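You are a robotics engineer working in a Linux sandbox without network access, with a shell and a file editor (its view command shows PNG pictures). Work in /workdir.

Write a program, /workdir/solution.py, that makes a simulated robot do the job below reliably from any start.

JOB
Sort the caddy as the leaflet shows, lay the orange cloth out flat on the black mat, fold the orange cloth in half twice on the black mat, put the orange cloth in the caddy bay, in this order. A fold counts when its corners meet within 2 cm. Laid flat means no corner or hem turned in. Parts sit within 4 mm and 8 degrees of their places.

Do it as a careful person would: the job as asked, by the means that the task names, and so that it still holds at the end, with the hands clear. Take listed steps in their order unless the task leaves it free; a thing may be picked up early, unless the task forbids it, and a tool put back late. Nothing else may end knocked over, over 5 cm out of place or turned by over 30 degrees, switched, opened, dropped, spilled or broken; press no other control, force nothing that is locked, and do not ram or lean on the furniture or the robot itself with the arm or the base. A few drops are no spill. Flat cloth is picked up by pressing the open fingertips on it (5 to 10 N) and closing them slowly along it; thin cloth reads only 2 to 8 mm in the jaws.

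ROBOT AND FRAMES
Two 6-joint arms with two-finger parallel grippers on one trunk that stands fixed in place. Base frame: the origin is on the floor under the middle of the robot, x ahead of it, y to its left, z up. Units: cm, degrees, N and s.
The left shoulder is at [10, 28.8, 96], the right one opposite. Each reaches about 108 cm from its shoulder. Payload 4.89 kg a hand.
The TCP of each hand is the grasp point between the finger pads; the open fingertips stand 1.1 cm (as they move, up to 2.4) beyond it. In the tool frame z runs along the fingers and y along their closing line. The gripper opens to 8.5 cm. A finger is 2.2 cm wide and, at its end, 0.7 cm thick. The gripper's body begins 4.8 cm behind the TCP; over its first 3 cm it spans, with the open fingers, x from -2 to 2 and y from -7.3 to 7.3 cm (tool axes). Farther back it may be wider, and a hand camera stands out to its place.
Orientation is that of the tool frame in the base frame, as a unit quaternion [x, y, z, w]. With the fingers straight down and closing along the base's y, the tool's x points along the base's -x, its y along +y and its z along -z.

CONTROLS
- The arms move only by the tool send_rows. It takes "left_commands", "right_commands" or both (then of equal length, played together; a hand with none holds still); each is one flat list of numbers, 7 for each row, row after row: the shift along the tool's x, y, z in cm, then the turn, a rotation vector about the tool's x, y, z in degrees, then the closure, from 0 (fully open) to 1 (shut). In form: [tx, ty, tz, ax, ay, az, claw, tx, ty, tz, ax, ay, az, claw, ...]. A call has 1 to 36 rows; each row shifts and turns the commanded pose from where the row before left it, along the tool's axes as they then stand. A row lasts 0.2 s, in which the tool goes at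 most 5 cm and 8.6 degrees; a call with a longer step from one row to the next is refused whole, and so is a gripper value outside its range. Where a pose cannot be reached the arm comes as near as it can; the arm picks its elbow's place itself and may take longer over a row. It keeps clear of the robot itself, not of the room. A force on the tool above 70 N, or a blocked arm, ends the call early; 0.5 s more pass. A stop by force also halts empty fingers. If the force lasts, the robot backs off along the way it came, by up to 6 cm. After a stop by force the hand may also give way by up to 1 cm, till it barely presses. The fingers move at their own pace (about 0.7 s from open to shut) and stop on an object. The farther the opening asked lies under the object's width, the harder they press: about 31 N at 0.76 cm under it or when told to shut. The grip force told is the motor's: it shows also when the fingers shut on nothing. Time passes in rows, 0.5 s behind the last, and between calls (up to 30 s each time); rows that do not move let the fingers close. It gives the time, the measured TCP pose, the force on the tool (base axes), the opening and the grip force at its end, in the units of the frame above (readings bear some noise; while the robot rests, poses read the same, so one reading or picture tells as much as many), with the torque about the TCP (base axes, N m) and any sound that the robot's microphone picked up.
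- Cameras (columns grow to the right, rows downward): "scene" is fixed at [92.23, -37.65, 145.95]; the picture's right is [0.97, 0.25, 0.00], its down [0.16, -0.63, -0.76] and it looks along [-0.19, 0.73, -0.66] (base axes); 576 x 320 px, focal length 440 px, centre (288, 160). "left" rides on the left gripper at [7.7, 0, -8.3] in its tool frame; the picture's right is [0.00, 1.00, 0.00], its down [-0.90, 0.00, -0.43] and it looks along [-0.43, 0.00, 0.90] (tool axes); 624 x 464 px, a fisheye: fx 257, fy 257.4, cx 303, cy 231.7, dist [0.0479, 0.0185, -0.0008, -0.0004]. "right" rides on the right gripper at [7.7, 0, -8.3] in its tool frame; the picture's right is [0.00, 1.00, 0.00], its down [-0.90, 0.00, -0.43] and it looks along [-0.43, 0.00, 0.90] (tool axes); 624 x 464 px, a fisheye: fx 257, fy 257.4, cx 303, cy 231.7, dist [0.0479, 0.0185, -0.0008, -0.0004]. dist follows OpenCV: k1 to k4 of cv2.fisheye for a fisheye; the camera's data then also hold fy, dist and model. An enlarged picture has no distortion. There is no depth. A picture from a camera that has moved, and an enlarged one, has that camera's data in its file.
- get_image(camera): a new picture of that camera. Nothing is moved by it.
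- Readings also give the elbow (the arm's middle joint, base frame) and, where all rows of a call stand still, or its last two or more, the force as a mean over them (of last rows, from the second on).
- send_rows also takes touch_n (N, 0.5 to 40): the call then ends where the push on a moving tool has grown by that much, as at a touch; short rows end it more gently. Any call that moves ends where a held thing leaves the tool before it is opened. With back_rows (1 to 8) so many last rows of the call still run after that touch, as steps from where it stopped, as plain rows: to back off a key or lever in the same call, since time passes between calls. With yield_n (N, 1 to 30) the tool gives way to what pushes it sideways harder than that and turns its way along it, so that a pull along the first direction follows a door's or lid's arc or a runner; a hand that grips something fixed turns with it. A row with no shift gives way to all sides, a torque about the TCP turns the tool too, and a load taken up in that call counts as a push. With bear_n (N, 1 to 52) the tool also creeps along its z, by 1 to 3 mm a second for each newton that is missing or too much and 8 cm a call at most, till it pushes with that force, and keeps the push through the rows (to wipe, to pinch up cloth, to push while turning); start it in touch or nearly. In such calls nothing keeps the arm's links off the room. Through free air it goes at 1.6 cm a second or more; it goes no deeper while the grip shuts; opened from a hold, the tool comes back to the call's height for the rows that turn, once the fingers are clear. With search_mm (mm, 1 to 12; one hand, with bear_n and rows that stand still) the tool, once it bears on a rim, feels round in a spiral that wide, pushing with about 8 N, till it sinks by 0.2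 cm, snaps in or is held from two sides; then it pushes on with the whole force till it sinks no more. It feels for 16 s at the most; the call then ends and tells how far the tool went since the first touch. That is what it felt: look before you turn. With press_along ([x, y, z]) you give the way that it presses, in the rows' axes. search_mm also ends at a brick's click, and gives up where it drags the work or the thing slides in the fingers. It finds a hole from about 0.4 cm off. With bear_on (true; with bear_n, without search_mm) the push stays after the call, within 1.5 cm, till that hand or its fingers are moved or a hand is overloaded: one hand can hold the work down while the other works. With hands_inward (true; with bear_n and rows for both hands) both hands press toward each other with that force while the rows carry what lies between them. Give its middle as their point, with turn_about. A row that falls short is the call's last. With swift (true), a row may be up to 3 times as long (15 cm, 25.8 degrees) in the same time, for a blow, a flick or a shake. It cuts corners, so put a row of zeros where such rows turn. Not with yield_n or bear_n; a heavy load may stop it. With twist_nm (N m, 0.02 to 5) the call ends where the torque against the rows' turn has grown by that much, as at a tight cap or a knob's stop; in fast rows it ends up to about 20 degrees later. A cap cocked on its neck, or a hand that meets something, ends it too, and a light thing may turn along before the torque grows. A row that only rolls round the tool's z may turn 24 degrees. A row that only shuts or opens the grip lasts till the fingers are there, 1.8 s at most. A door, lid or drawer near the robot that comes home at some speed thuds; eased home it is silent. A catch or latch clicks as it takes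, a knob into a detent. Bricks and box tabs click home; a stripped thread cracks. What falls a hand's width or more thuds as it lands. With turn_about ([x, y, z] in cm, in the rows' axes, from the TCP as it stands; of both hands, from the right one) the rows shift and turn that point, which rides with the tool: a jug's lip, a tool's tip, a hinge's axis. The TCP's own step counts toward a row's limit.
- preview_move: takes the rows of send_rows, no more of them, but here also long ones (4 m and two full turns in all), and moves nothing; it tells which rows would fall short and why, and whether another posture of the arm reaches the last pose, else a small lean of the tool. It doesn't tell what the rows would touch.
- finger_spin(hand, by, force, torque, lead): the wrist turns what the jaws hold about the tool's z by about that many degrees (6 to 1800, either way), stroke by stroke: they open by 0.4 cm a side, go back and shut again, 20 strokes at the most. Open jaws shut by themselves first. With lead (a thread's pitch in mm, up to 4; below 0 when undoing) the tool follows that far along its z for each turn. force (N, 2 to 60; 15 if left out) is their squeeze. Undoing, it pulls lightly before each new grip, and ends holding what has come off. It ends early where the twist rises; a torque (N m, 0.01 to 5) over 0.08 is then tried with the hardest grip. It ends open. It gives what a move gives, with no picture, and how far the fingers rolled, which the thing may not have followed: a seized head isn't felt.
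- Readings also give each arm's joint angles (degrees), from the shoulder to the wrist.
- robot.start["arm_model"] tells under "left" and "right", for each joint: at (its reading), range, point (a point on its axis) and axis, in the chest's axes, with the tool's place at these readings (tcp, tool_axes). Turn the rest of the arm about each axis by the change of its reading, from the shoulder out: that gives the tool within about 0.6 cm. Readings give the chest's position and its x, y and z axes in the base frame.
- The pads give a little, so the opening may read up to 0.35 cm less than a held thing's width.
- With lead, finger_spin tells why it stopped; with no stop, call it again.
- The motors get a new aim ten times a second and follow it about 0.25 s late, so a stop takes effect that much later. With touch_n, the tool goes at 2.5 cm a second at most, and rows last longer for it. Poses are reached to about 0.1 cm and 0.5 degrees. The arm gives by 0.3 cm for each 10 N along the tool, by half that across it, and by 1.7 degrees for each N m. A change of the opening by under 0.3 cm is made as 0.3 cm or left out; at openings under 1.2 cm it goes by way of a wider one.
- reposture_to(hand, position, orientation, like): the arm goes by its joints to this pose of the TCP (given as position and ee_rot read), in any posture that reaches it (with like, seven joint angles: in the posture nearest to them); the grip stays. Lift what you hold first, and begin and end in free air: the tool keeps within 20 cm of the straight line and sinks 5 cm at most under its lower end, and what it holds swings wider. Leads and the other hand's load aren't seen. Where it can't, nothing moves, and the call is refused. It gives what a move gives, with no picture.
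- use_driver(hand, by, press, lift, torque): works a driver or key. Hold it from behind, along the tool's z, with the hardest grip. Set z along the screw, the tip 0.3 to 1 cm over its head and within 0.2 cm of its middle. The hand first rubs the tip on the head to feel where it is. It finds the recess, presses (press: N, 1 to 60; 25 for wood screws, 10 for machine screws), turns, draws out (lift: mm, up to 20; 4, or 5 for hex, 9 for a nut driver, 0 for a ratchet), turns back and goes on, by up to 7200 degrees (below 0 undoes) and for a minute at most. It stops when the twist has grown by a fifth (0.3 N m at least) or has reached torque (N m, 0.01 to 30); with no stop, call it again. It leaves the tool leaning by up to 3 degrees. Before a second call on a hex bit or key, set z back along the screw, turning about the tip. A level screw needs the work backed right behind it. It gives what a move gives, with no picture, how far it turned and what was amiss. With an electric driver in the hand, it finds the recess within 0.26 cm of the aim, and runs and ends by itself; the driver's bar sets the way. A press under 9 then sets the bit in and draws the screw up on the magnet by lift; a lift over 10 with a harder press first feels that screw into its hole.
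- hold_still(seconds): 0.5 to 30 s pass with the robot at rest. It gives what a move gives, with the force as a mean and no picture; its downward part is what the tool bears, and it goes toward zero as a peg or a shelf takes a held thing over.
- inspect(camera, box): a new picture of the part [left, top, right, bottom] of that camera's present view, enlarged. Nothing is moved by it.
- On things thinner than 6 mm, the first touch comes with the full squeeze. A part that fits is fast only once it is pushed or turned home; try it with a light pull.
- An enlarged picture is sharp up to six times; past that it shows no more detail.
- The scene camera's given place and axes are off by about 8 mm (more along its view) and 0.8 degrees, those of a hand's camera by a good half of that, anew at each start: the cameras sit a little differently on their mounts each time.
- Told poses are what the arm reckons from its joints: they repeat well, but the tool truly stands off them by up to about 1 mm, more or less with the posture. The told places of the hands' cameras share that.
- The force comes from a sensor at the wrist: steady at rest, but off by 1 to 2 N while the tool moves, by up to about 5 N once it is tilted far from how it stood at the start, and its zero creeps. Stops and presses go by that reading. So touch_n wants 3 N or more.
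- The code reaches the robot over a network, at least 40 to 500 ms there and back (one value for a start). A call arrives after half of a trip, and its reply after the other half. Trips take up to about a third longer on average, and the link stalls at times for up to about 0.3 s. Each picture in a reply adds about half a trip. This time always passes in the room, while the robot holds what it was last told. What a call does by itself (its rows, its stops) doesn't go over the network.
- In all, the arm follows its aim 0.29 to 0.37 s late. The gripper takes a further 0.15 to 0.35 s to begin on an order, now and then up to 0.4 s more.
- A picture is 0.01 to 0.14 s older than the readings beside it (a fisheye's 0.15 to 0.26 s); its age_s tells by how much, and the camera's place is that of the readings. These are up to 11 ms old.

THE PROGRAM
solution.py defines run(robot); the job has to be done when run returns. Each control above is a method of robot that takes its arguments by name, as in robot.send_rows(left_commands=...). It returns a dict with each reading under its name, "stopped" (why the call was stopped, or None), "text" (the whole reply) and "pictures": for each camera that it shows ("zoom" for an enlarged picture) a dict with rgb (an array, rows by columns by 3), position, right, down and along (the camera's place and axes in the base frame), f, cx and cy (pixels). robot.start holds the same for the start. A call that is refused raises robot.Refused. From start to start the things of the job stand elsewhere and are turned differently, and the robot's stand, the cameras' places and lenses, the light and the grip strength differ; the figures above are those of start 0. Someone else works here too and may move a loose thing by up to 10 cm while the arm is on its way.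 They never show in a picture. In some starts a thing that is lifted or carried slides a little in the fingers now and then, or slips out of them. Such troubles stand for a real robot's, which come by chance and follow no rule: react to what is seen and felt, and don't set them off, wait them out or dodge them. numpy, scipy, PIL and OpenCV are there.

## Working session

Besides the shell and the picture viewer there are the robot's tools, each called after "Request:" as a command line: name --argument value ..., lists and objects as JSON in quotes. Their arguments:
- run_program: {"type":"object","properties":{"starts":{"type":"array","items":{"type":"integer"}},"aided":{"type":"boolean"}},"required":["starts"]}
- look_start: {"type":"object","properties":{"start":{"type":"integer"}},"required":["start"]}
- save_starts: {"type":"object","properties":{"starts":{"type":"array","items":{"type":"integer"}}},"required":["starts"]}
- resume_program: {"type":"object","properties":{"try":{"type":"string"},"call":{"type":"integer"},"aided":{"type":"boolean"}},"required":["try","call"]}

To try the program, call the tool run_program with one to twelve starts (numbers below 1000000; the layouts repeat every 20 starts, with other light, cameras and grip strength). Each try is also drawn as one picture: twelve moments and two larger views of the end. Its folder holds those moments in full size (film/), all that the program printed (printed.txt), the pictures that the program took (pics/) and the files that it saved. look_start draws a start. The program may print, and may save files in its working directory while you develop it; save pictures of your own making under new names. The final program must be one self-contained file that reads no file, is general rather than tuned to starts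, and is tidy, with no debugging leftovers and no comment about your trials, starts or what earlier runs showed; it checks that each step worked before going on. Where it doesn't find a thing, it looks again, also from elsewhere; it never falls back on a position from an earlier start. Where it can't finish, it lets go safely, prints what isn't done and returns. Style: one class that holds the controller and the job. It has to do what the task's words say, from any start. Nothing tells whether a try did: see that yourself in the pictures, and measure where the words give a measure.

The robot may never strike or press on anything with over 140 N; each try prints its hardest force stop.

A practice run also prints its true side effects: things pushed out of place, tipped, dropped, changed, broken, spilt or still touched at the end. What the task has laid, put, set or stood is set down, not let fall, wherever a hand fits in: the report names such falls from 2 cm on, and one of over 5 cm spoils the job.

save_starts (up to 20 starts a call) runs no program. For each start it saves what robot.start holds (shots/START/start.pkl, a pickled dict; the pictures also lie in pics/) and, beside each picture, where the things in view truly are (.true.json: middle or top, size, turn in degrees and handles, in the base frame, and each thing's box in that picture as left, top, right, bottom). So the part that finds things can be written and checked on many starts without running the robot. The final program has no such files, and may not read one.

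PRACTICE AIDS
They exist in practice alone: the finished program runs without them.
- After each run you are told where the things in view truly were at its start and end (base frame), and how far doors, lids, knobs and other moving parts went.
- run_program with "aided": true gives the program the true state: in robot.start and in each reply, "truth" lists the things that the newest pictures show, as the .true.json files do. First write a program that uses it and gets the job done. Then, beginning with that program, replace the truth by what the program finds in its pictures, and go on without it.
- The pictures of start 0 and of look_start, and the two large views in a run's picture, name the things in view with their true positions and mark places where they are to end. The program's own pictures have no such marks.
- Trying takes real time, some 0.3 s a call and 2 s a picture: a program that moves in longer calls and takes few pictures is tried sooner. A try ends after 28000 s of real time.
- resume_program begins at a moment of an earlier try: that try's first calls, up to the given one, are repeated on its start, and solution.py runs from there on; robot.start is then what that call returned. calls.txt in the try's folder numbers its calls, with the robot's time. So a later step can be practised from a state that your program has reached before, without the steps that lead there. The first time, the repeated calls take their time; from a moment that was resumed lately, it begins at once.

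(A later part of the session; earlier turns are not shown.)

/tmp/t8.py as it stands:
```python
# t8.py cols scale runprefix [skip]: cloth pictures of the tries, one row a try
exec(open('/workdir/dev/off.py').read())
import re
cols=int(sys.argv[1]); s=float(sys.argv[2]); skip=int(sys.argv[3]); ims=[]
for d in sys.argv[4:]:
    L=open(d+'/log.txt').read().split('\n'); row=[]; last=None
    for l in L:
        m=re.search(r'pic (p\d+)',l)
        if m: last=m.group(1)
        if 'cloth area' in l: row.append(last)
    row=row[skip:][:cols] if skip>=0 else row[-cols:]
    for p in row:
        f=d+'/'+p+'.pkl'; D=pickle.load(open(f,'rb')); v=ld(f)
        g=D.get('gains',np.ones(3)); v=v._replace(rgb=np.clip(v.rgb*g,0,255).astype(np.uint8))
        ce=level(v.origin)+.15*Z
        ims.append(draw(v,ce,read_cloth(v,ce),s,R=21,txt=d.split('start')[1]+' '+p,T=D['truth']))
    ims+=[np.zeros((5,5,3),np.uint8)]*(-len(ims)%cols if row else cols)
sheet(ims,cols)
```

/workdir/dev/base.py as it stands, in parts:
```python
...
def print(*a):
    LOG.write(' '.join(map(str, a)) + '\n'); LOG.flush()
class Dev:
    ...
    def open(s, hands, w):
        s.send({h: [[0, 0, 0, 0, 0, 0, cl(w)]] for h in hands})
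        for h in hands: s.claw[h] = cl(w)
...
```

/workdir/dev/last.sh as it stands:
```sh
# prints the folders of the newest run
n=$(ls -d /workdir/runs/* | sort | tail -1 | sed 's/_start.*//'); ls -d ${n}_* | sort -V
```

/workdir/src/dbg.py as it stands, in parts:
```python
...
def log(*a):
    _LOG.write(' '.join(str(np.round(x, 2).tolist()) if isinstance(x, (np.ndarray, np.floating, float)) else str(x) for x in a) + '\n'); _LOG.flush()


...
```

Request:
run_program --starts '[0,1,2,3,4,5,6,7,8,9,10,11]' --aided true

```text
start 0: the program ran to its end; ended at 361 s after 152 calls; force stops 0; side effects: none; picture: runs/027_start0/film.png
truly, at the start (base frame, cm): blue guitar polish bottle middle [83.8, 27.0, 79.1], turned -45.0 degrees; yellow fretboard oil bottle middle [88.5, 22.3, 78.6], turned -45.0 degrees; green string cleaner bottle middle [77.4, 25.3, 78.1], turned -45.0 degrees; white nut lubricant bottle middle [86.8, 15.9, 77.6], turned -45.0 degrees; red wax pot middle [75.7, 18.9, 76.5], turned -45.0 degrees; purple coarse fret eraser middle [80.4, 14.2, 76.7], turned -45.0 degrees; pink fine fret eraser middle [82.1, 20.6, 76.7], turned -45.0 degrees; orange cloth middle [96.6, 35.7, 75.6], its own corners [[96.6, 45.8, 74.1], [87.1, 35.0, 74.1], [99.2, 26.5, 74.1], [108.1, 36.4, 74.2]], 32% lying open; black mat top [66.5, 44.6, 74.2], turned -45.0 degrees; caddy bay top [82.1, 20.6, 74.7], turned -45.0 degrees
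truly, at the end (base frame, cm): blue guitar polish bottle middle [83.8, 27.0, 79.1], turned -45.0 degrees; yellow fretboard oil bottle middle [88.5, 22.3, 78.6], turned -45.0 degrees; green string cleaner bottle middle [77.4, 25.3, 78.1], turned -45.0 degrees; white nut lubricant bottle middle [86.8, 15.9, 77.6], turned -45.0 degrees; red wax pot middle [75.7, 18.9, 76.5], turned -45.0 degrees; purple coarse fret eraser middle [80.4, 14.2, 76.7], turned -45.0 degrees; pink fine fret eraser middle [82.1, 20.6, 76.7], turned -45.0 degrees; orange cloth middle [65.4, 42.7, 74.4], its own corners [[50.2, 41.8, 75.0], [66.8, 26.0, 74.3], [84.3, 44.0, 74.3], [63.6, 61.3, 74.3]], 93% lying open; black mat top [66.5, 44.6, 74.2], turned -45.0 degrees; caddy bay top [82.1, 20.6, 74.7], turned -45.0 degrees; leaflet middle [108.0, 51.2, 87.3], turned -44.0 degrees; care kit caddy middle [86.3, 16.4, 75.3], turned -45.0 degrees

start 1: the program ran to its end; ended at 343 s after 147 calls; force stops 0; side effects: none; picture: runs/027_start1/film.png
truly, at the start (base frame, cm): blue guitar polish bottle middle [83.8, 27.0, 79.1], turned -45.0 degrees; yellow fretboard oil bottle middle [88.5, 22.3, 78.6], turned -45.0 degrees; green string cleaner bottle middle [77.4, 25.2, 78.1], turned -45.0 degrees; white nut lubricant bottle middle [86.8, 15.9, 77.6], turned -45.0 degrees; red wax pot middle [75.7, 18.9, 76.5], turned -45.0 degrees; purple coarse fret eraser middle [80.4, 14.2, 76.7], turned -45.0 degrees; pink fine fret eraser middle [82.1, 20.6, 76.7], turned -45.0 degrees; orange cloth middle [96.6, 35.7, 75.6], its own corners [[96.6, 45.8, 74.1], [87.1, 35.0, 74.1], [99.2, 26.5, 74.1], [108.1, 36.4, 74.2]], 32% lying open; black mat top [66.5, 44.6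, 74.2], turned -45.0 degrees; caddy bay top [82.1, 20.6, 74.7], turned -45.0 degrees; blue t-shirt middle [32.9, 81.8, 77.1], its own corners (two of the hem, then the upper outer ends) [[25.4, 80.7, 74.4], [29.5, 80.1, 74.4], [39.2, 78.3, 74.3], [22.3, 84.5, 74.3]], the middle of its top edge [43.8, 88.8, 75.6], 18% lying open
truly, at the end (base frame, cm): blue guitar polish bottle middle [83.8, 27.0, 79.1], turned -45.0 degrees; yellow fretboard oil bottle middle [88.5, 22.3, 78.6], turned -45.0 degrees; green string cleaner bottle middle [77.4, 25.2, 78.1], turned -45.0 degrees; white nut lubricant bottle middle [86.8, 15.9, 77.6], turned -45.0 degrees; red wax pot middle [75.7, 18.9, 76.5], turned -45.0 degrees; purple coarse fret eraser middle [80.4, 14.2, 76.7], turned -45.0 degrees; pink fine fret eraser middle [82.1, 20.6, 76.7], turned -45.0 degrees; orange cloth middle [65.6, 43.1, 74.7], its own corners [[66.3, 53.0, 74.3], [65.6, 51.8, 75.0], [65.4, 52.1, 74.5], [64.8, 52.2, 74.6]], 27% lying open; black mat top [66.5, 44.6, 74.2], turned -45.0 degrees; caddy bay top [82.1, 20.6, 74.7], turned -45.0 degrees

start 2: the program ran to its end; ended at 352 s after 141 calls; force stops 0; side effects: none; picture: runs/027_start2/film.png
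truly, at the start (base frame, cm): blue guitar polish bottle middle [83.8, 27.0, 79.1], turned -45.0 degrees; yellow fretboard oil bottle middle [88.5, 22.3, 78.6], turned -45.0 degrees; green string cleaner bottle middle [77.4, 25.2, 78.1], turned -45.0 degrees; white nut lubricant bottle middle [86.8, 15.9, 77.6], turned -45.0 degrees; red wax pot middle [75.7, 18.9, 76.5], turned -45.0 degrees; purple coarse fret eraser middle [80.4, 14.2, 76.7], turned -45.0 degrees; pink fine fret eraser middle [82.1, 20.6, 76.7], turned -45.0 degrees; orange cloth middle [96.6, 35.7, 75.6], its own corners [[96.6, 45.8, 74.1], [87.1, 35.0, 74.1], [99.2, 26.5, 74.1], [108.1, 36.4, 74.2]], 32% lying open; black mat top [66.5, 44.6, 74.2], turned -45.0 degrees; caddy bay top [82.1, 20.6, 74.7], turned -45.0 degrees; blue t-shirt middle [32.9, 81.8, 77.1], its own corners (two of the hem, then the upper outer ends) [[25.4, 80.7, 74.4], [29.5, 80.1, 74.4], [39.2, 78.3, 74.3], [22.3, 84.5, 74.3]], the middle of its top edge [43.8, 88.8, 75.6], 18% lying open; care kit caddy middle [86.3, 16.3, 75.3], turned -45.0 degrees
truly, at the end (base frame, cm): blue guitar polish bottle middle [83.8, 27.0, 79.1], turned -45.0 degrees; yellow fretboard oil bottle middle [88.5, 22.3, 78.6], turned -45.0 degrees; green string cleaner bottle middle [77.4, 25.2, 78.1], turned -45.0 degrees; white nut lubricant bottle middle [86.8, 15.9, 77.6], turned -45.0 degrees; red wax pot middle [75.7, 18.9, 76.5], turned -45.0 degrees; purple coarse fret eraser middle [80.4, 14.2, 76.7], turned -45.0 degrees; pink fine fret eraser middle [82.1, 20.6, 76.7], turned -45.0 degrees; orange cloth middle [64.4, 43.5, 74.4], its own corners [[68.6, 59.3, 74.3], [45.0, 45.8, 74.3], [61.3, 27.5, 74.3], [83.8, 41.6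, 74.3]], 87% lying open; black mat top [66.5, 44.6, 74.2], turned -45.0 degrees; caddy bay top [82.1, 20.6, 74.7], turned -45.0 degrees; leaflet middle [103.1, 61.1, 87.3], turned -43.0 degrees; care kit caddy middle [86.3, 16.3, 75.3], turned -45.0 degrees

start 3: the program ran to its end; ended at 411 s after 166 calls; force stops 0; side effects: none; picture: runs/027_start3/film.png
truly, at the start (base frame, cm): blue guitar polish bottle middle [83.8, 27.0, 79.1], turned -45.0 degrees; yellow fretboard oil bottle middle [88.5, 22.3, 78.6], turned -45.0 degrees; green string cleaner bottle middle [77.4, 25.2, 78.1], turned -45.0 degrees; white nut lubricant bottle middle [86.8, 15.9, 77.6], turned -45.0 degrees; red wax pot middle [75.7, 18.9, 76.5], turned -45.0 degrees; purple coarse fret eraser middle [80.4, 14.2, 76.7], turned -45.0 degrees; pink fine fret eraser middle [82.1, 20.6, 76.7], turned -45.0 degrees; orange cloth middle [96.6, 35.7, 75.6], its own corners [[96.6, 45.8, 74.1], [87.1, 35.0, 74.1], [99.2, 26.5, 74.1], [108.1, 36.4, 74.2]], 32% lying open; black mat top [66.5, 44.6, 74.2], turned -45.0 degrees; caddy bay top [82.1, 20.6, 74.7], turned -45.0 degrees; care kit caddy middle [86.3, 16.3, 75.3], turned -45.0 degrees
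truly, at the end (base frame, cm): blue guitar polish bottle middle [83.8, 27.0, 79.1], turned -45.0 degrees; yellow fretboard oil bottle middle [88.5, 22.3, 78.6], turned -45.0 degrees; green string cleaner bottle middle [77.4, 25.2, 78.1], turned -45.0 degrees; white nut lubricant bottle middle [86.8, 15.9, 77.6], turned -45.0 degrees; red wax pot middle [75.7, 18.9, 76.5], turned -45.0 degrees; purple coarse fret eraser middle [80.4, 14.2, 76.7], turned -45.0 degrees; pink fine fret eraser middle [82.1, 20.6, 76.7], turned -45.0 degrees; orange cloth middle [67.1, 43.1, 74.7], its own corners [[67.6, 52.4, 74.3], [67.5, 52.5, 74.6], [66.9, 52.4, 74.5], [66.7, 51.6, 74.8]], 27% lying open; black mat top [66.5, 44.6, 74.2], turned -45.0 degrees; caddy bay top [82.1, 20.6, 74.7], turned -45.0 degrees

start 4: the program ran to its end; ended at 78 s after 33 calls; force stops 0; side effects: buff cloth is still touched; picture: runs/027_start4/film.png
truly, at the start (base frame, cm): blue guitar polish bottle middle [83.8, 27.0, 79.1], turned -45.0 degrees; yellow fretboard oil bottle middle [88.5, 22.3, 78.6], turned -45.0 degrees; green string cleaner bottle middle [77.4, 25.3, 78.1], turned -45.0 degrees; white nut lubricant bottle middle [86.8, 15.9, 77.6], turned -45.0 degrees; red wax pot middle [75.7, 18.9, 76.5], turned -45.0 degrees; purple coarse fret eraser middle [80.4, 14.2, 76.7], turned -45.0 degrees; pink fine fret eraser middle [82.1, 20.6, 76.7], turned -45.0 degrees; orange cloth middle [96.6, 35.7, 75.6], its own corners [[96.6, 45.8, 74.1], [87.1, 35.0, 74.1], [99.2, 26.5, 74.1], [108.1, 36.4, 74.2]], 32% lying open; black mat top [66.5, 44.6, 74.2], turned -45.0 degrees; caddy bay top [82.1, 20.6, 74.7], turned -45.0 degrees; blue t-shirt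 middle [32.8, 81.8, 77.1], its own corners (two of the hem, then the upper outer ends) [[25.4, 80.7, 74.4], [29.5, 80.1, 74.4], [39.2, 78.4, 74.3], [22.3, 84.5, 74.3]], the middle of its top edge [43.8, 88.8, 75.6], 18% lying open
truly, at the end (base frame, cm): blue guitar polish bottle middle [83.8, 27.0, 79.1], turned -45.0 degrees; yellow fretboard oil bottle middle [88.5, 22.3, 78.6], turned -45.0 degrees; green string cleaner bottle middle [77.4, 25.3, 78.1], turned -45.0 degrees; white nut lubricant bottle middle [86.8, 15.9, 77.6], turned -45.0 degrees; red wax pot middle [75.7, 18.9, 76.5], turned -45.0 degrees; purple coarse fret eraser middle [80.4, 14.2, 76.7], turned -45.0 degrees; pink fine fret eraser middle [82.1, 20.6, 76.7], turned -45.0 degrees; orange cloth middle [96.4, 35.6, 75.5], its own corners [[96.8, 46.1, 74.1], [86.9, 36.3, 74.7], [99.2, 26.2, 74.1], [108.1, 36.6, 74.2]], 34% lying open; black mat top [66.5, 44.6, 74.2], turned -45.0 degrees; caddy bay top [82.1, 20.6, 74.7], turned -45.0 degrees; care kit caddy middle [86.3, 16.4, 75.3], turned -45.0 degrees; leaflet middle [100.9, 60.1, 87.3], turned -49.0 degrees

start 5: the program ran to its end; ended at 382 s after 148 calls; force stops 0; side effects: none; picture: runs/027_start5/film.png
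truly, at the start (base frame, cm): blue guitar polish bottle middle [83.8, 27.0, 79.1], turned -45.0 degrees; yellow fretboard oil bottle middle [88.5, 22.3, 78.6], turned -45.0 degrees; green string cleaner bottle middle [77.4, 25.2, 78.1], turned -45.0 degrees; white nut lubricant bottle middle [86.8, 15.9, 77.6], turned -45.0 degrees; red wax pot middle [75.7, 18.9, 76.5], turned -45.0 degrees; purple coarse fret eraser middle [80.4, 14.2, 76.7], turned -45.0 degrees; pink fine fret eraser middle [82.1, 20.6, 76.7], turned -45.0 degrees; orange cloth middle [96.6, 35.7, 75.6], its own corners [[96.6, 45.8, 74.1], [87.1, 35.0, 74.1], [99.2, 26.5, 74.1], [108.1, 36.4, 74.2]], 32% lying open; black mat top [66.5, 44.6, 74.2], turned -45.0 degrees; caddy bay top [82.1, 20.6, 74.7], turned -45.0 degrees; blue t-shirt middle [32.9, 81.8, 77.1], its own corners (two of the hem, then the upper outer ends) [[25.4, 80.7, 74.4], [29.5, 80.1, 74.4], [39.2, 78.3, 74.3], [22.3, 84.5, 74.3]], the middle of its top edge [43.8, 88.8, 75.6], 18% lying open
truly, at the end (base frame, cm): blue guitar polish bottle middle [83.8, 27.0, 79.1], turned -45.0 degrees; yellow fretboard oil bottle middle [88.5, 22.3, 78.6], turned -45.0 degrees; green string cleaner bottle middle [77.4, 25.2, 78.1], turned -45.0 degrees; white nut lubricant bottle middle [86.8, 15.9, 77.6], turned -45.0 degrees; red wax pot middle [75.7, 18.9, 76.5], turned -45.0 degrees; purple coarse fret eraser middle [80.4, 14.2, 76.7], turned -45.0 degrees; pink fine fret eraser middle [82.1, 20.6, 76.7], turned -45.0 degrees; orange cloth middle [68.2, 41.1, 74.4], its own corners [[69.3, 60.6, 74.3], [48.8, 42.4, 74.3], [67.3, 22.3, 74.3], [87.3, 40.3, 74.3]], 100% lying open; black mat top [66.5, 44.6, 74.2], turned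 -45.0 degrees; caddy bay top [82.1, 20.6, 74.7], turned -45.0 degrees; care kit caddy middle [86.3, 16.3, 75.3], turned -45.0 degrees; leaflet middle [111.6, 50.3, 87.3], turned -44.0 degrees

start 6: the program ran to its end; ended at 242 s after 101 calls; force stops 0; side effects: none; picture: runs/027_start6/film.png
truly, at the start (base frame, cm): blue guitar polish bottle middle [83.8, 27.0, 79.1], turned -45.0 degrees; yellow fretboard oil bottle middle [88.5, 22.3, 78.6], turned -45.0 degrees; green string cleaner bottle middle [77.4, 25.2, 78.1], turned -45.0 degrees; white nut lubricant bottle middle [86.8, 15.9, 77.6], turned -45.0 degrees; red wax pot middle [75.7, 18.9, 76.5], turned -45.0 degrees; purple coarse fret eraser middle [80.4, 14.2, 76.7], turned -45.0 degrees; pink fine fret eraser middle [82.1, 20.6, 76.7], turned -45.0 degrees; orange cloth middle [96.6, 35.7, 75.6], its own corners [[96.6, 45.8, 74.1], [87.1, 35.0, 74.1], [99.2, 26.5, 74.1], [108.1, 36.4, 74.2]], 32% lying open; black mat top [66.5, 44.6, 74.2], turned -45.0 degrees; caddy bay top [82.1, 20.6, 74.7], turned -45.0 degrees; care kit caddy middle [86.3, 16.3, 75.3], turned -45.0 degrees; blue t-shirt middle [32.9, 81.8, 77.1], its own corners (two of the hem, then the upper outer ends) [[25.4, 80.7, 74.4], [29.5, 80.1, 74.4], [39.2, 78.3, 74.3], [22.3, 84.5, 74.3]], the middle of its top edge [43.8, 88.8, 75.6], 18% lying open
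truly, at the end (base frame, cm): blue guitar polish bottle middle [83.8, 27.0, 79.1], turned -45.0 degrees; yellow fretboard oil bottle middle [88.5, 22.3, 78.6], turned -45.0 degrees; green string cleaner bottle middle [77.4, 25.2, 78.1], turned -45.0 degrees; white nut lubricant bottle middle [86.8, 15.9, 77.6], turned -45.0 degrees; red wax pot middle [75.7, 18.9, 76.5], turned -45.0 degrees; purple coarse fret eraser middle [80.4, 14.2, 76.7], turned -45.0 degrees; pink fine fret eraser middle [82.1, 20.6, 76.7], turned -45.0 degrees; orange cloth middle [65.9, 42.6, 74.7], its own corners [[66.2, 52.0, 74.6], [65.8, 51.0, 74.9], [66.5, 52.0, 74.3], [66.3, 52.2, 74.5]], 27% lying open; black mat top [66.5, 44.6, 74.2], turned -45.0 degrees; caddy bay top [82.1, 20.6, 74.7], turned -45.0 degrees

start 7: the program ran to its end; ended at 302 s after 127 calls; force stops 0; side effects: none; picture: runs/027_start7/film.png
truly, at the start (base frame, cm): blue guitar polish bottle middle [83.8, 27.0, 79.1], turned -45.0 degrees; yellow fretboard oil bottle middle [88.5, 22.3, 78.6], turned -45.0 degrees; green string cleaner bottle middle [77.4, 25.2, 78.1], turned -45.0 degrees; white nut lubricant bottle middle [86.8, 15.9, 77.6], turned -45.0 degrees; red wax pot middle [75.7, 18.9, 76.5], turned -45.0 degrees; purple coarse fret eraser middle [80.4, 14.2, 76.7], turned -45.0 degrees; pink fine fret eraser middle [82.1, 20.6, 76.7], turned -45.0 degrees; orange cloth middle [96.6, 35.7, 75.6], its own corners [[96.6, 45.8, 74.1], [87.1, 35.0, 74.1], [99.2, 26.5, 74.1], [108.1, 36.4, 74.2]], 32% lying open; black mat top [66.5, 44.6, 74.2], turned -45.0 degrees; caddy bay top [82.1, 20.6, 74.7], turned -45.0 degrees
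truly, at the end (base frame, cm): blue guitar polish bottle middle [83.8, 27.0, 79.1], turned -45.0 degrees; yellow fretboard oil bottle middle [88.5, 22.3, 78.6], turned -45.0 degrees; green string cleaner bottle middle [77.4, 25.2, 78.1], turned -45.0 degrees; white nut lubricant bottle middle [86.8, 15.9, 77.6], turned -45.0 degrees; red wax pot middle [75.7, 18.9, 76.5], turned -45.0 degrees; purple coarse fret eraser middle [80.4, 14.2, 76.7], turned -45.0 degrees; pink fine fret eraser middle [82.1, 20.6, 76.7], turned -45.0 degrees; orange cloth middle [63.9, 44.3, 74.4], its own corners [[64.7, 63.8, 74.5], [44.5, 45.3, 74.3], [63.5, 25.0, 74.3], [82.7, 44.4, 74.3]], 99% lying open; black mat top [66.5, 44.6, 74.2], turned -45.0 degrees; caddy bay top [82.1, 20.6, 74.7], turned -45.0 degrees; leaflet middle [103.8, 55.3, 87.3], turned -45.0 degrees; blue t-shirt middle [32.9, 81.8, 77.1], its own corners (two of the hem, then the upper outer ends) [[25.4, 80.7, 74.4], [29.5, 80.1, 74.4], [39.2, 78.3, 74.3], [22.3, 84.5, 74.3]], the middle of its top edge [43.8, 88.8, 75.6], 18% lying open

start 8: the program ran to its end; ended at 417 s after 159 calls; force stops 0; side effects: none; picture: runs/027_start8/film.png
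truly, at the start (base frame, cm): blue guitar polish bottle middle [83.8, 27.0, 79.1], turned -45.0 degrees; yellow fretboard oil bottle middle [88.5, 22.3, 78.6], turned -45.0 degrees; green string cleaner bottle middle [77.4, 25.2, 78.1], turned -45.0 degrees; white nut lubricant bottle middle [86.8, 15.9, 77.6], turned -45.0 degrees; red wax pot middle [75.7, 18.9, 76.5], turned -45.0 degrees; purple coarse fret eraser middle [80.4, 14.2, 76.7], turned -45.0 degrees; pink fine fret eraser middle [82.1, 20.6, 76.7], turned -45.0 degrees; orange cloth middle [96.6, 35.7, 75.6], its own corners [[96.6, 45.8, 74.1], [87.1, 35.0, 74.1], [99.2, 26.5, 74.1], [108.1, 36.4, 74.2]], 32% lying open; black mat top [66.5, 44.6, 74.2], turned -45.0 degrees; caddy bay top [82.1, 20.6, 74.7], turned -45.0 degrees
truly, at the end (base frame, cm): blue guitar polish bottle middle [83.8, 27.0, 79.1], turned -45.0 degrees; yellow fretboard oil bottle middle [88.5, 22.3, 78.6], turned -45.0 degrees; green string cleaner bottle middle [77.4, 25.2, 78.1], turned -45.0 degrees; white nut lubricant bottle middle [86.8, 15.9, 77.6], turned -45.0 degrees; red wax pot middle [75.7, 18.9, 76.5], turned -45.0 degrees; purple coarse fret eraser middle [80.4, 14.2, 76.7], turned -45.0 degrees; pink fine fret eraser middle [82.1, 20.6, 76.7], turned -45.0 degrees; orange cloth middle [65.8, 42.8, 74.8], its own corners [[66.2, 52.4, 74.4], [65.7, 50.7, 75.8], [66.2, 51.9, 74.3], [65.7, 52.1, 74.4]], 27% lying open; black mat top [66.5, 44.6, 74.2], turned -45.0 degrees; caddy bay top [82.1, 20.6, 74.7], turned -45.0 degrees

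start 9: the program ran to its end; ended at 246 s after 101 calls; force stops 0; side effects: none; picture: runs/027_start9/film.png
truly, at the start (base frame, cm): blue guitar polish bottle middle [83.8, 27.0, 79.1], turned -45.0 degrees; yellow fretboard oil bottle middle [88.5, 22.3, 78.6], turned -45.0 degrees; green string cleaner bottle middle [77.4, 25.2, 78.1], turned -45.0 degrees; white nut lubricant bottle middle [86.8, 15.9, 77.6], turned -45.0 degrees; red wax pot middle [75.7, 18.9, 76.5], turned -45.0 degrees; purple coarse fret eraser middle [80.4, 14.2, 76.7], turned -45.0 degrees; pink fine fret eraser middle [82.1, 20.6, 76.7], turned -45.0 degrees; orange cloth middle [96.6, 35.7, 75.6], its own corners [[96.6, 45.8, 74.1], [87.1, 35.0, 74.1], [99.2, 26.5, 74.1], [108.1, 36.4, 74.2]], 32% lying open; black mat top [66.5, 44.6, 74.2], turned -45.0 degrees; caddy bay top [82.1, 20.6, 74.7], turned -45.0 degrees
truly, at the end (base frame, cm): blue guitar polish bottle middle [83.8, 27.0, 79.1], turned -45.0 degrees; yellow fretboard oil bottle middle [88.5, 22.3, 78.6], turned -45.0 degrees; green string cleaner bottle middle [77.4, 25.2, 78.1], turned -45.0 degrees; white nut lubricant bottle middle [86.8, 15.9, 77.6], turned -45.0 degrees; red wax pot middle [75.7, 18.9, 76.5], turned -45.0 degrees; purple coarse fret eraser middle [80.4, 14.2, 76.7], turned -45.0 degrees; pink fine fret eraser middle [82.1, 20.6, 76.7], turned -45.0 degrees; orange cloth middle [66.3, 42.3, 74.7], its own corners [[66.3, 51.7, 74.5], [66.3, 50.7, 75.1], [66.9, 51.7, 74.3], [66.8, 51.8, 74.5]], 27% lying open; black mat top [66.5, 44.6, 74.2], turned -45.0 degrees; caddy bay top [82.1, 20.6, 74.7], turned -45.0 degrees

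start 10: the program ran to its end; ended at 355 s after 136 calls; force stops 0; side effects: none; picture: runs/027_start10/film.png
truly, at the start (base frame, cm): blue guitar polish bottle middle [83.8, 27.0, 79.1], turned -45.0 degrees; yellow fretboard oil bottle middle [88.5, 22.3, 78.6], turned -45.0 degrees; green string cleaner bottle middle [77.4, 25.2, 78.1], turned -45.0 degrees; white nut lubricant bottle middle [86.8, 15.9, 77.6], turned -45.0 degrees; red wax pot middle [75.7, 18.9, 76.5], turned -45.0 degrees; purple coarse fret eraser middle [80.4, 14.2, 76.7], turned -45.0 degrees; pink fine fret eraser middle [82.1, 20.6, 76.7], turned -45.0 degrees; orange cloth middle [96.6, 35.7, 75.6], its own corners [[96.6, 45.8, 74.1], [87.1, 35.0, 74.1], [99.2, 26.5, 74.1], [108.1, 36.4, 74.2]], 32% lying open; black mat top [66.5, 44.6, 74.2], turned -45.0 degrees; caddy bay top [82.1, 20.6, 74.7], turned -45.0 degrees
truly, at the end (base frame, cm): blue guitar polish bottle middle [83.8, 27.0, 79.1], turned -45.0 degrees; yellow fretboard oil bottle middle [88.5, 22.3, 78.6], turned -45.0 degrees; green string cleaner bottle middle [77.4, 25.2, 78.1], turned -45.0 degrees; white nut lubricant bottle middle [86.8, 15.9, 77.6], turned -45.0 degrees; red wax pot middle [75.7, 18.9, 76.5], turned -45.0 degrees; purple coarse fret eraser middle [80.4, 14.2, 76.7], turned -45.0 degrees; pink fine fret eraser middle [82.1, 20.6, 76.7], turned -45.0 degrees; orange cloth middle [68.7, 39.9, 74.8], its own corners [[68.5, 49.1, 75.1], [68.5, 48.1, 75.6], [69.2, 49.0, 74.3], [68.8, 49.1, 74.4]], 27% lying open; black mat top [66.5, 44.6, 74.2], turned -45.0 degrees; caddy bay top [82.1, 20.6, 74.7], turned -45.0 degrees

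start 11: the program ran to its end; ended at 72 s after 33 calls; force stops 0; side effects: buff cloth is still touched; picture: runs/027_start11/film.png
truly, at the start (base frame, cm): blue guitar polish bottle middle [83.8, 27.0, 79.1], turned -45.0 degrees; yellow fretboard oil bottle middle [88.5, 22.3, 78.6], turned -45.0 degrees; green string cleaner bottle middle [77.4, 25.2, 78.1], turned -45.0 degrees; white nut lubricant bottle middle [86.8, 15.9, 77.6], turned -45.0 degrees; red wax pot middle [75.7, 18.9, 76.5], turned -45.0 degrees; purple coarse fret eraser middle [80.4, 14.2, 76.7], turned -45.0 degrees; pink fine fret eraser middle [82.1, 20.6, 76.7], turned -45.0 degrees; orange cloth middle [96.6, 35.7, 75.6], its own corners [[96.6, 45.8, 74.1], [87.1, 35.0, 74.1], [99.2, 26.5, 74.1], [108.1, 36.4, 74.2]], 32% lying open; black mat top [66.5, 44.6, 74.2], turned -45.0 degrees; caddy bay top [82.1, 20.6, 74.7], turned -45.0 degrees
truly, at the end (base frame, cm): blue guitar polish bottle middle [83.8, 27.0, 79.1], turned -45.0 degrees; yellow fretboard oil bottle middle [88.5, 22.3, 78.6], turned -45.0 degrees; green string cleaner bottle middle [77.4, 25.2, 78.1], turned -45.0 degrees; white nut lubricant bottle middle [86.8, 15.9, 77.6], turned -45.0 degrees; red wax pot middle [75.7, 18.9, 76.5], turned -45.0 degrees; purple coarse fret eraser middle [80.4, 14.2, 76.7], turned -45.0 degrees; pink fine fret eraser middle [82.1, 20.6, 76.7], turned -45.0 degrees; orange cloth middle [96.6, 35.8, 75.4], its own corners [[96.7, 46.8, 74.1], [88.1, 36.6, 76.5], [99.0, 26.4, 74.1], [108.2, 36.6, 74.2]], 34% lying open; black mat top [66.5, 44.6, 74.2], turned -45.0 degrees; caddy bay top [82.1, 20.6, 74.7], turned -45.0 degrees; care kit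 caddy middle [86.3, 16.3, 75.3], turned -45.0 degrees; leaflet middle [112.9, 49.4, 87.3], turned -42.0 degrees
```

```bash
cd /workdir; python3 /tmp/t8.py 7 4.6 1 runs/027_start{0,1,2,3,5,7,8,10}; cat > /tmp/sum.py <<'EOF'
import sys,re
for d in sys.argv[1:]:
    out=[]
    for l in open(d+'/log.txt'):
        l=l.strip()
        if l.startswith('pinch'): out.append('P'+'/'.join(re.findall(r', ([\d.]+)\)',l)))
        elif l.startswith('hung'): out.append('H'+l[5:].replace(' ','/'))
        elif l.startswith('cloth area'): out.append('| A'+l.split()[2])
        elif 'pic p' in l or l.startswith(('true','File','^','~','j.','Trace','strip','fold 2','self.','raise')) or not l: pass
        elif l.startswith('hems'): out.append('holds'+l.split('holds ')[1].replace(' ',''))
        elif l.startswith('square'): v=re.findall(r'\[(.*?)\]',l); out.append('sq %.1f %.1f'%(min(eval(v[0])),max(eval(v[1]))))
        elif l.startswith('packet'): out.append('packet '+l.split('] ')[-1])
        else: out.append(l[:70])
    print(d.split('start')[1]+':',' '.join(out))
EOF
python3 /tmp/sum.py $(sh dev/last.sh); grep -h "wall" runs/027_start{3,8,9}/log.txt | sed 's/.* t //' | tr '\n' ';'
```

```text
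0: | A0.28 holds[] draw out P0.4 | A0.61 holds[1.81,5.01] lay -1.0 20.02 P0.31/0.25 H0.31/0.25 | A0.9 holds[0.64,3.44,4.08] lay 1.0 24.4 P0.25/0.19 H0.25/0.19 | A0.93 holds[1.26,2.51] lay 1.0 23.58 P0.31/0.25 H0.31/0.25 | A0.86 holds[2.55] lay -1.0 20.34 P0.59/0.25 H0.59/0.25 | A0.9 holds[2.25,4.92,5.11] lay 1.0 24.4 P0.25/0.25 H0.25/0.25 RuntimeError: the cloth would not lie flat
1: | A0.28 holds[] draw out P0.6 | A0.56 holds[2.55,6.47] lay -1.0 17.89 P0.32/0.24 H0.32/0.24 | A0.86 holds[0.62] lay 1.0 24.4 P0.24/0.2 H0.24/0.2 | A0.9 holds[0.39,4.2] lay -1.0 24.4 P0.24/0.24 H0.24/0.24 | A1.0 sq 27.5 0.4 P0.24/0.24 | A0.51 | A0.49 edge grip 0.24 [0.6, 1.1, 0.9] | A0.27 packet 14.13 14.16 0.65 0.43
2: | A0.29 holds[] draw out P0.58 | A0.55 holds[2.19] lay -1.0 18.48 P0.32/0.25 H0.32/0.25 | A0.88 holds[1.12,4.68,4.74] lay 1.0 23.29 P0.25/0.22 H0.25/0.22 | A0.87 holds[1.28,2.12,3.45] lay -1.0 24.14 P0.25/0.22 H0.25/0.22 | A0.97 holds[0.42,4.43] lay 1.0 24.4 P0.25/0.25 H0.25/0.25 | A0.8 sq 23.2 0.9 smooth RuntimeError: the cloth would not lie flat
3: | A0.24 holds[] draw out P0.23 | A0.59 holds[0.77] lay -1.0 24.04 P0.34/0.19 H0.34/0.19 | A0.68 holds[1.85] lay -1.0 23.77 P0.23/0.19 H0.23/0.19 | A1.0 holds[1.1,1.39,1.95] lay -1.0 24.4 P0.0/0.19 P0.19 H0.19/0.19 | A0.97 sq 26.4 0.8 smooth | A0.97 sq 26.4 0.4 P0.23/0.27 | A0.52 | A0.51 edge grip 0.23 [-2.8, -2.7, 4.0] | A0.27 packet 14.23 13.95 0.69 0.38
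4: | A0.28 holds[] draw out P0.8 loth) RuntimeError: the cloth cannot be carried there
5: | A0.28 holds[] draw out P0.4 | A0.58 holds[1.8] lay -1.0 19.68 P0.44/0.24 H0.44/0.24 | A0.84 holds[2.62] lay -1.0 19.57 P0.44/0.24 H0.44/0.24 | A0.8 holds[4.35,4.49] lay -1.0 19.54 #94 STOP stopped in row 2 (left hand): the held thing left the tool; t P0.24/0.0 P0.76 H0.24/0.52 | A0.85 holds[0.49,4.13] lay 1.0 24.4 P0.24/0.24 H0.24/0.24 | A0.93 sq 24.8 1.0 smooth RuntimeError: the cloth would not lie flat
6: | A0.28 holds[] draw out P0.65 | A0.71 holds[0.29,5.76,7.15] lay -1.0 24.4 P0.23/0.23 H0.23/0.23 | A1.0 sq 27.6 0.4 P0.23/0.27 | A0.51 | A0.49 edge grip 0.23 [-1.4, 3.0, 1.6] | A0.27 packet 13.76 14.13 0.62 3.1
7: | A0.29 holds[] draw out P0.41 | A0.6 holds[1.94,5.81] lay -1.0 19.33 P0.59/0.24 H0.44/0.24 | A0.81 holds[3.56] bring round | A0.71 holds[0.83,7.05] lay 1.0 24.21 P0.24/0.2 H0.24/0.2 | A0.95 sq 26.0 0.6 smooth | A0.97 sq 26.3 0.5 holds[0.52,1.47] lay -1.0 24.28 P0.24/0.24 H0.24/0.24 RuntimeError: the cloth would not lie flat
8: | A0.29 holds[] draw out P0.4 | A0.58 holds[1.85,5.46,6.76] lay -1.0 19.9 P0.68/0.15 H0.4/0.15 | A0.88 holds[0.68,1.95,4.36] lay 1.0 24.4 P0.25/0.25 H0.25/0.25 | A0.97 sq 26.4 1.0 smooth | A0.98 sq 26.8 1.0 holds[1.31,1.03] lay -1.0 23.95 P0.25/0.25 H0.25/0.25 | A1.01 sq 27.4 0.8 P0.25/0.25 | A0.52 | A0.5 edge grip 0.25 [1.6, 1.0, 0.7] | A0.26 packet 13.84 14.19 0.56 0.72
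9: | A0.29 holds[] draw out P0.26 | A0.64 holds[0.47,3.85] lay -1.0 24.4 P0.23/0.23 H0.23/0.23 | A1.0 sq 27.4 0.4 P0.23/0.23 | A0.51 | A0.5 edge grip 0.23 [-1.3, -0.4, 6.2] | A0.27 packet 13.88 14.38 0.75 5.35
10: | A0.28 holds[] draw out P0.68 | A0.6 holds[1.79,6.4,7.04] lay -1.0 20.24 P0.32/0.24 H0.32/0.2 | A0.89 holds[0.57,2.94,4.83] lay 1.0 24.09 P0.24/0.15 H0.24/0.15 | A0.99 sq 26.1 0.8 smooth | A0.99 sq 26.8 0.6 P0.24/0.24 | A0.51 | A0.48 edge grip 0.24 [1.5, 2.0, 2.6] | A0.26 packet 13.88 14.26 0.69 2.88
11: | A0.28 holds[] draw out P0.24 loth) RuntimeError: the cloth cannot be carried there
46.6 wall 8188;81.5 wall 8340;140.4 wall 8612;202.1 wall 8888;273.9 wall 9208;301.8 wall 9290;354.3 wall 9511;377.0 wall 9575;410.9 wall 9710;49.3 wall 8150;89.5 wall 8358;152.3 wall 8647;218.4 wall 8942;246.2 wall 9037;304.9 wall 9286;356.7 wall 9503;380.8 wall 9579;416.3 wall 9732;45.1 wall 8139;84.5 wall 8331;141.4 wall 8574;189.7 wall 8787;212.6 wall 8858;245.7 wall 8987;
```

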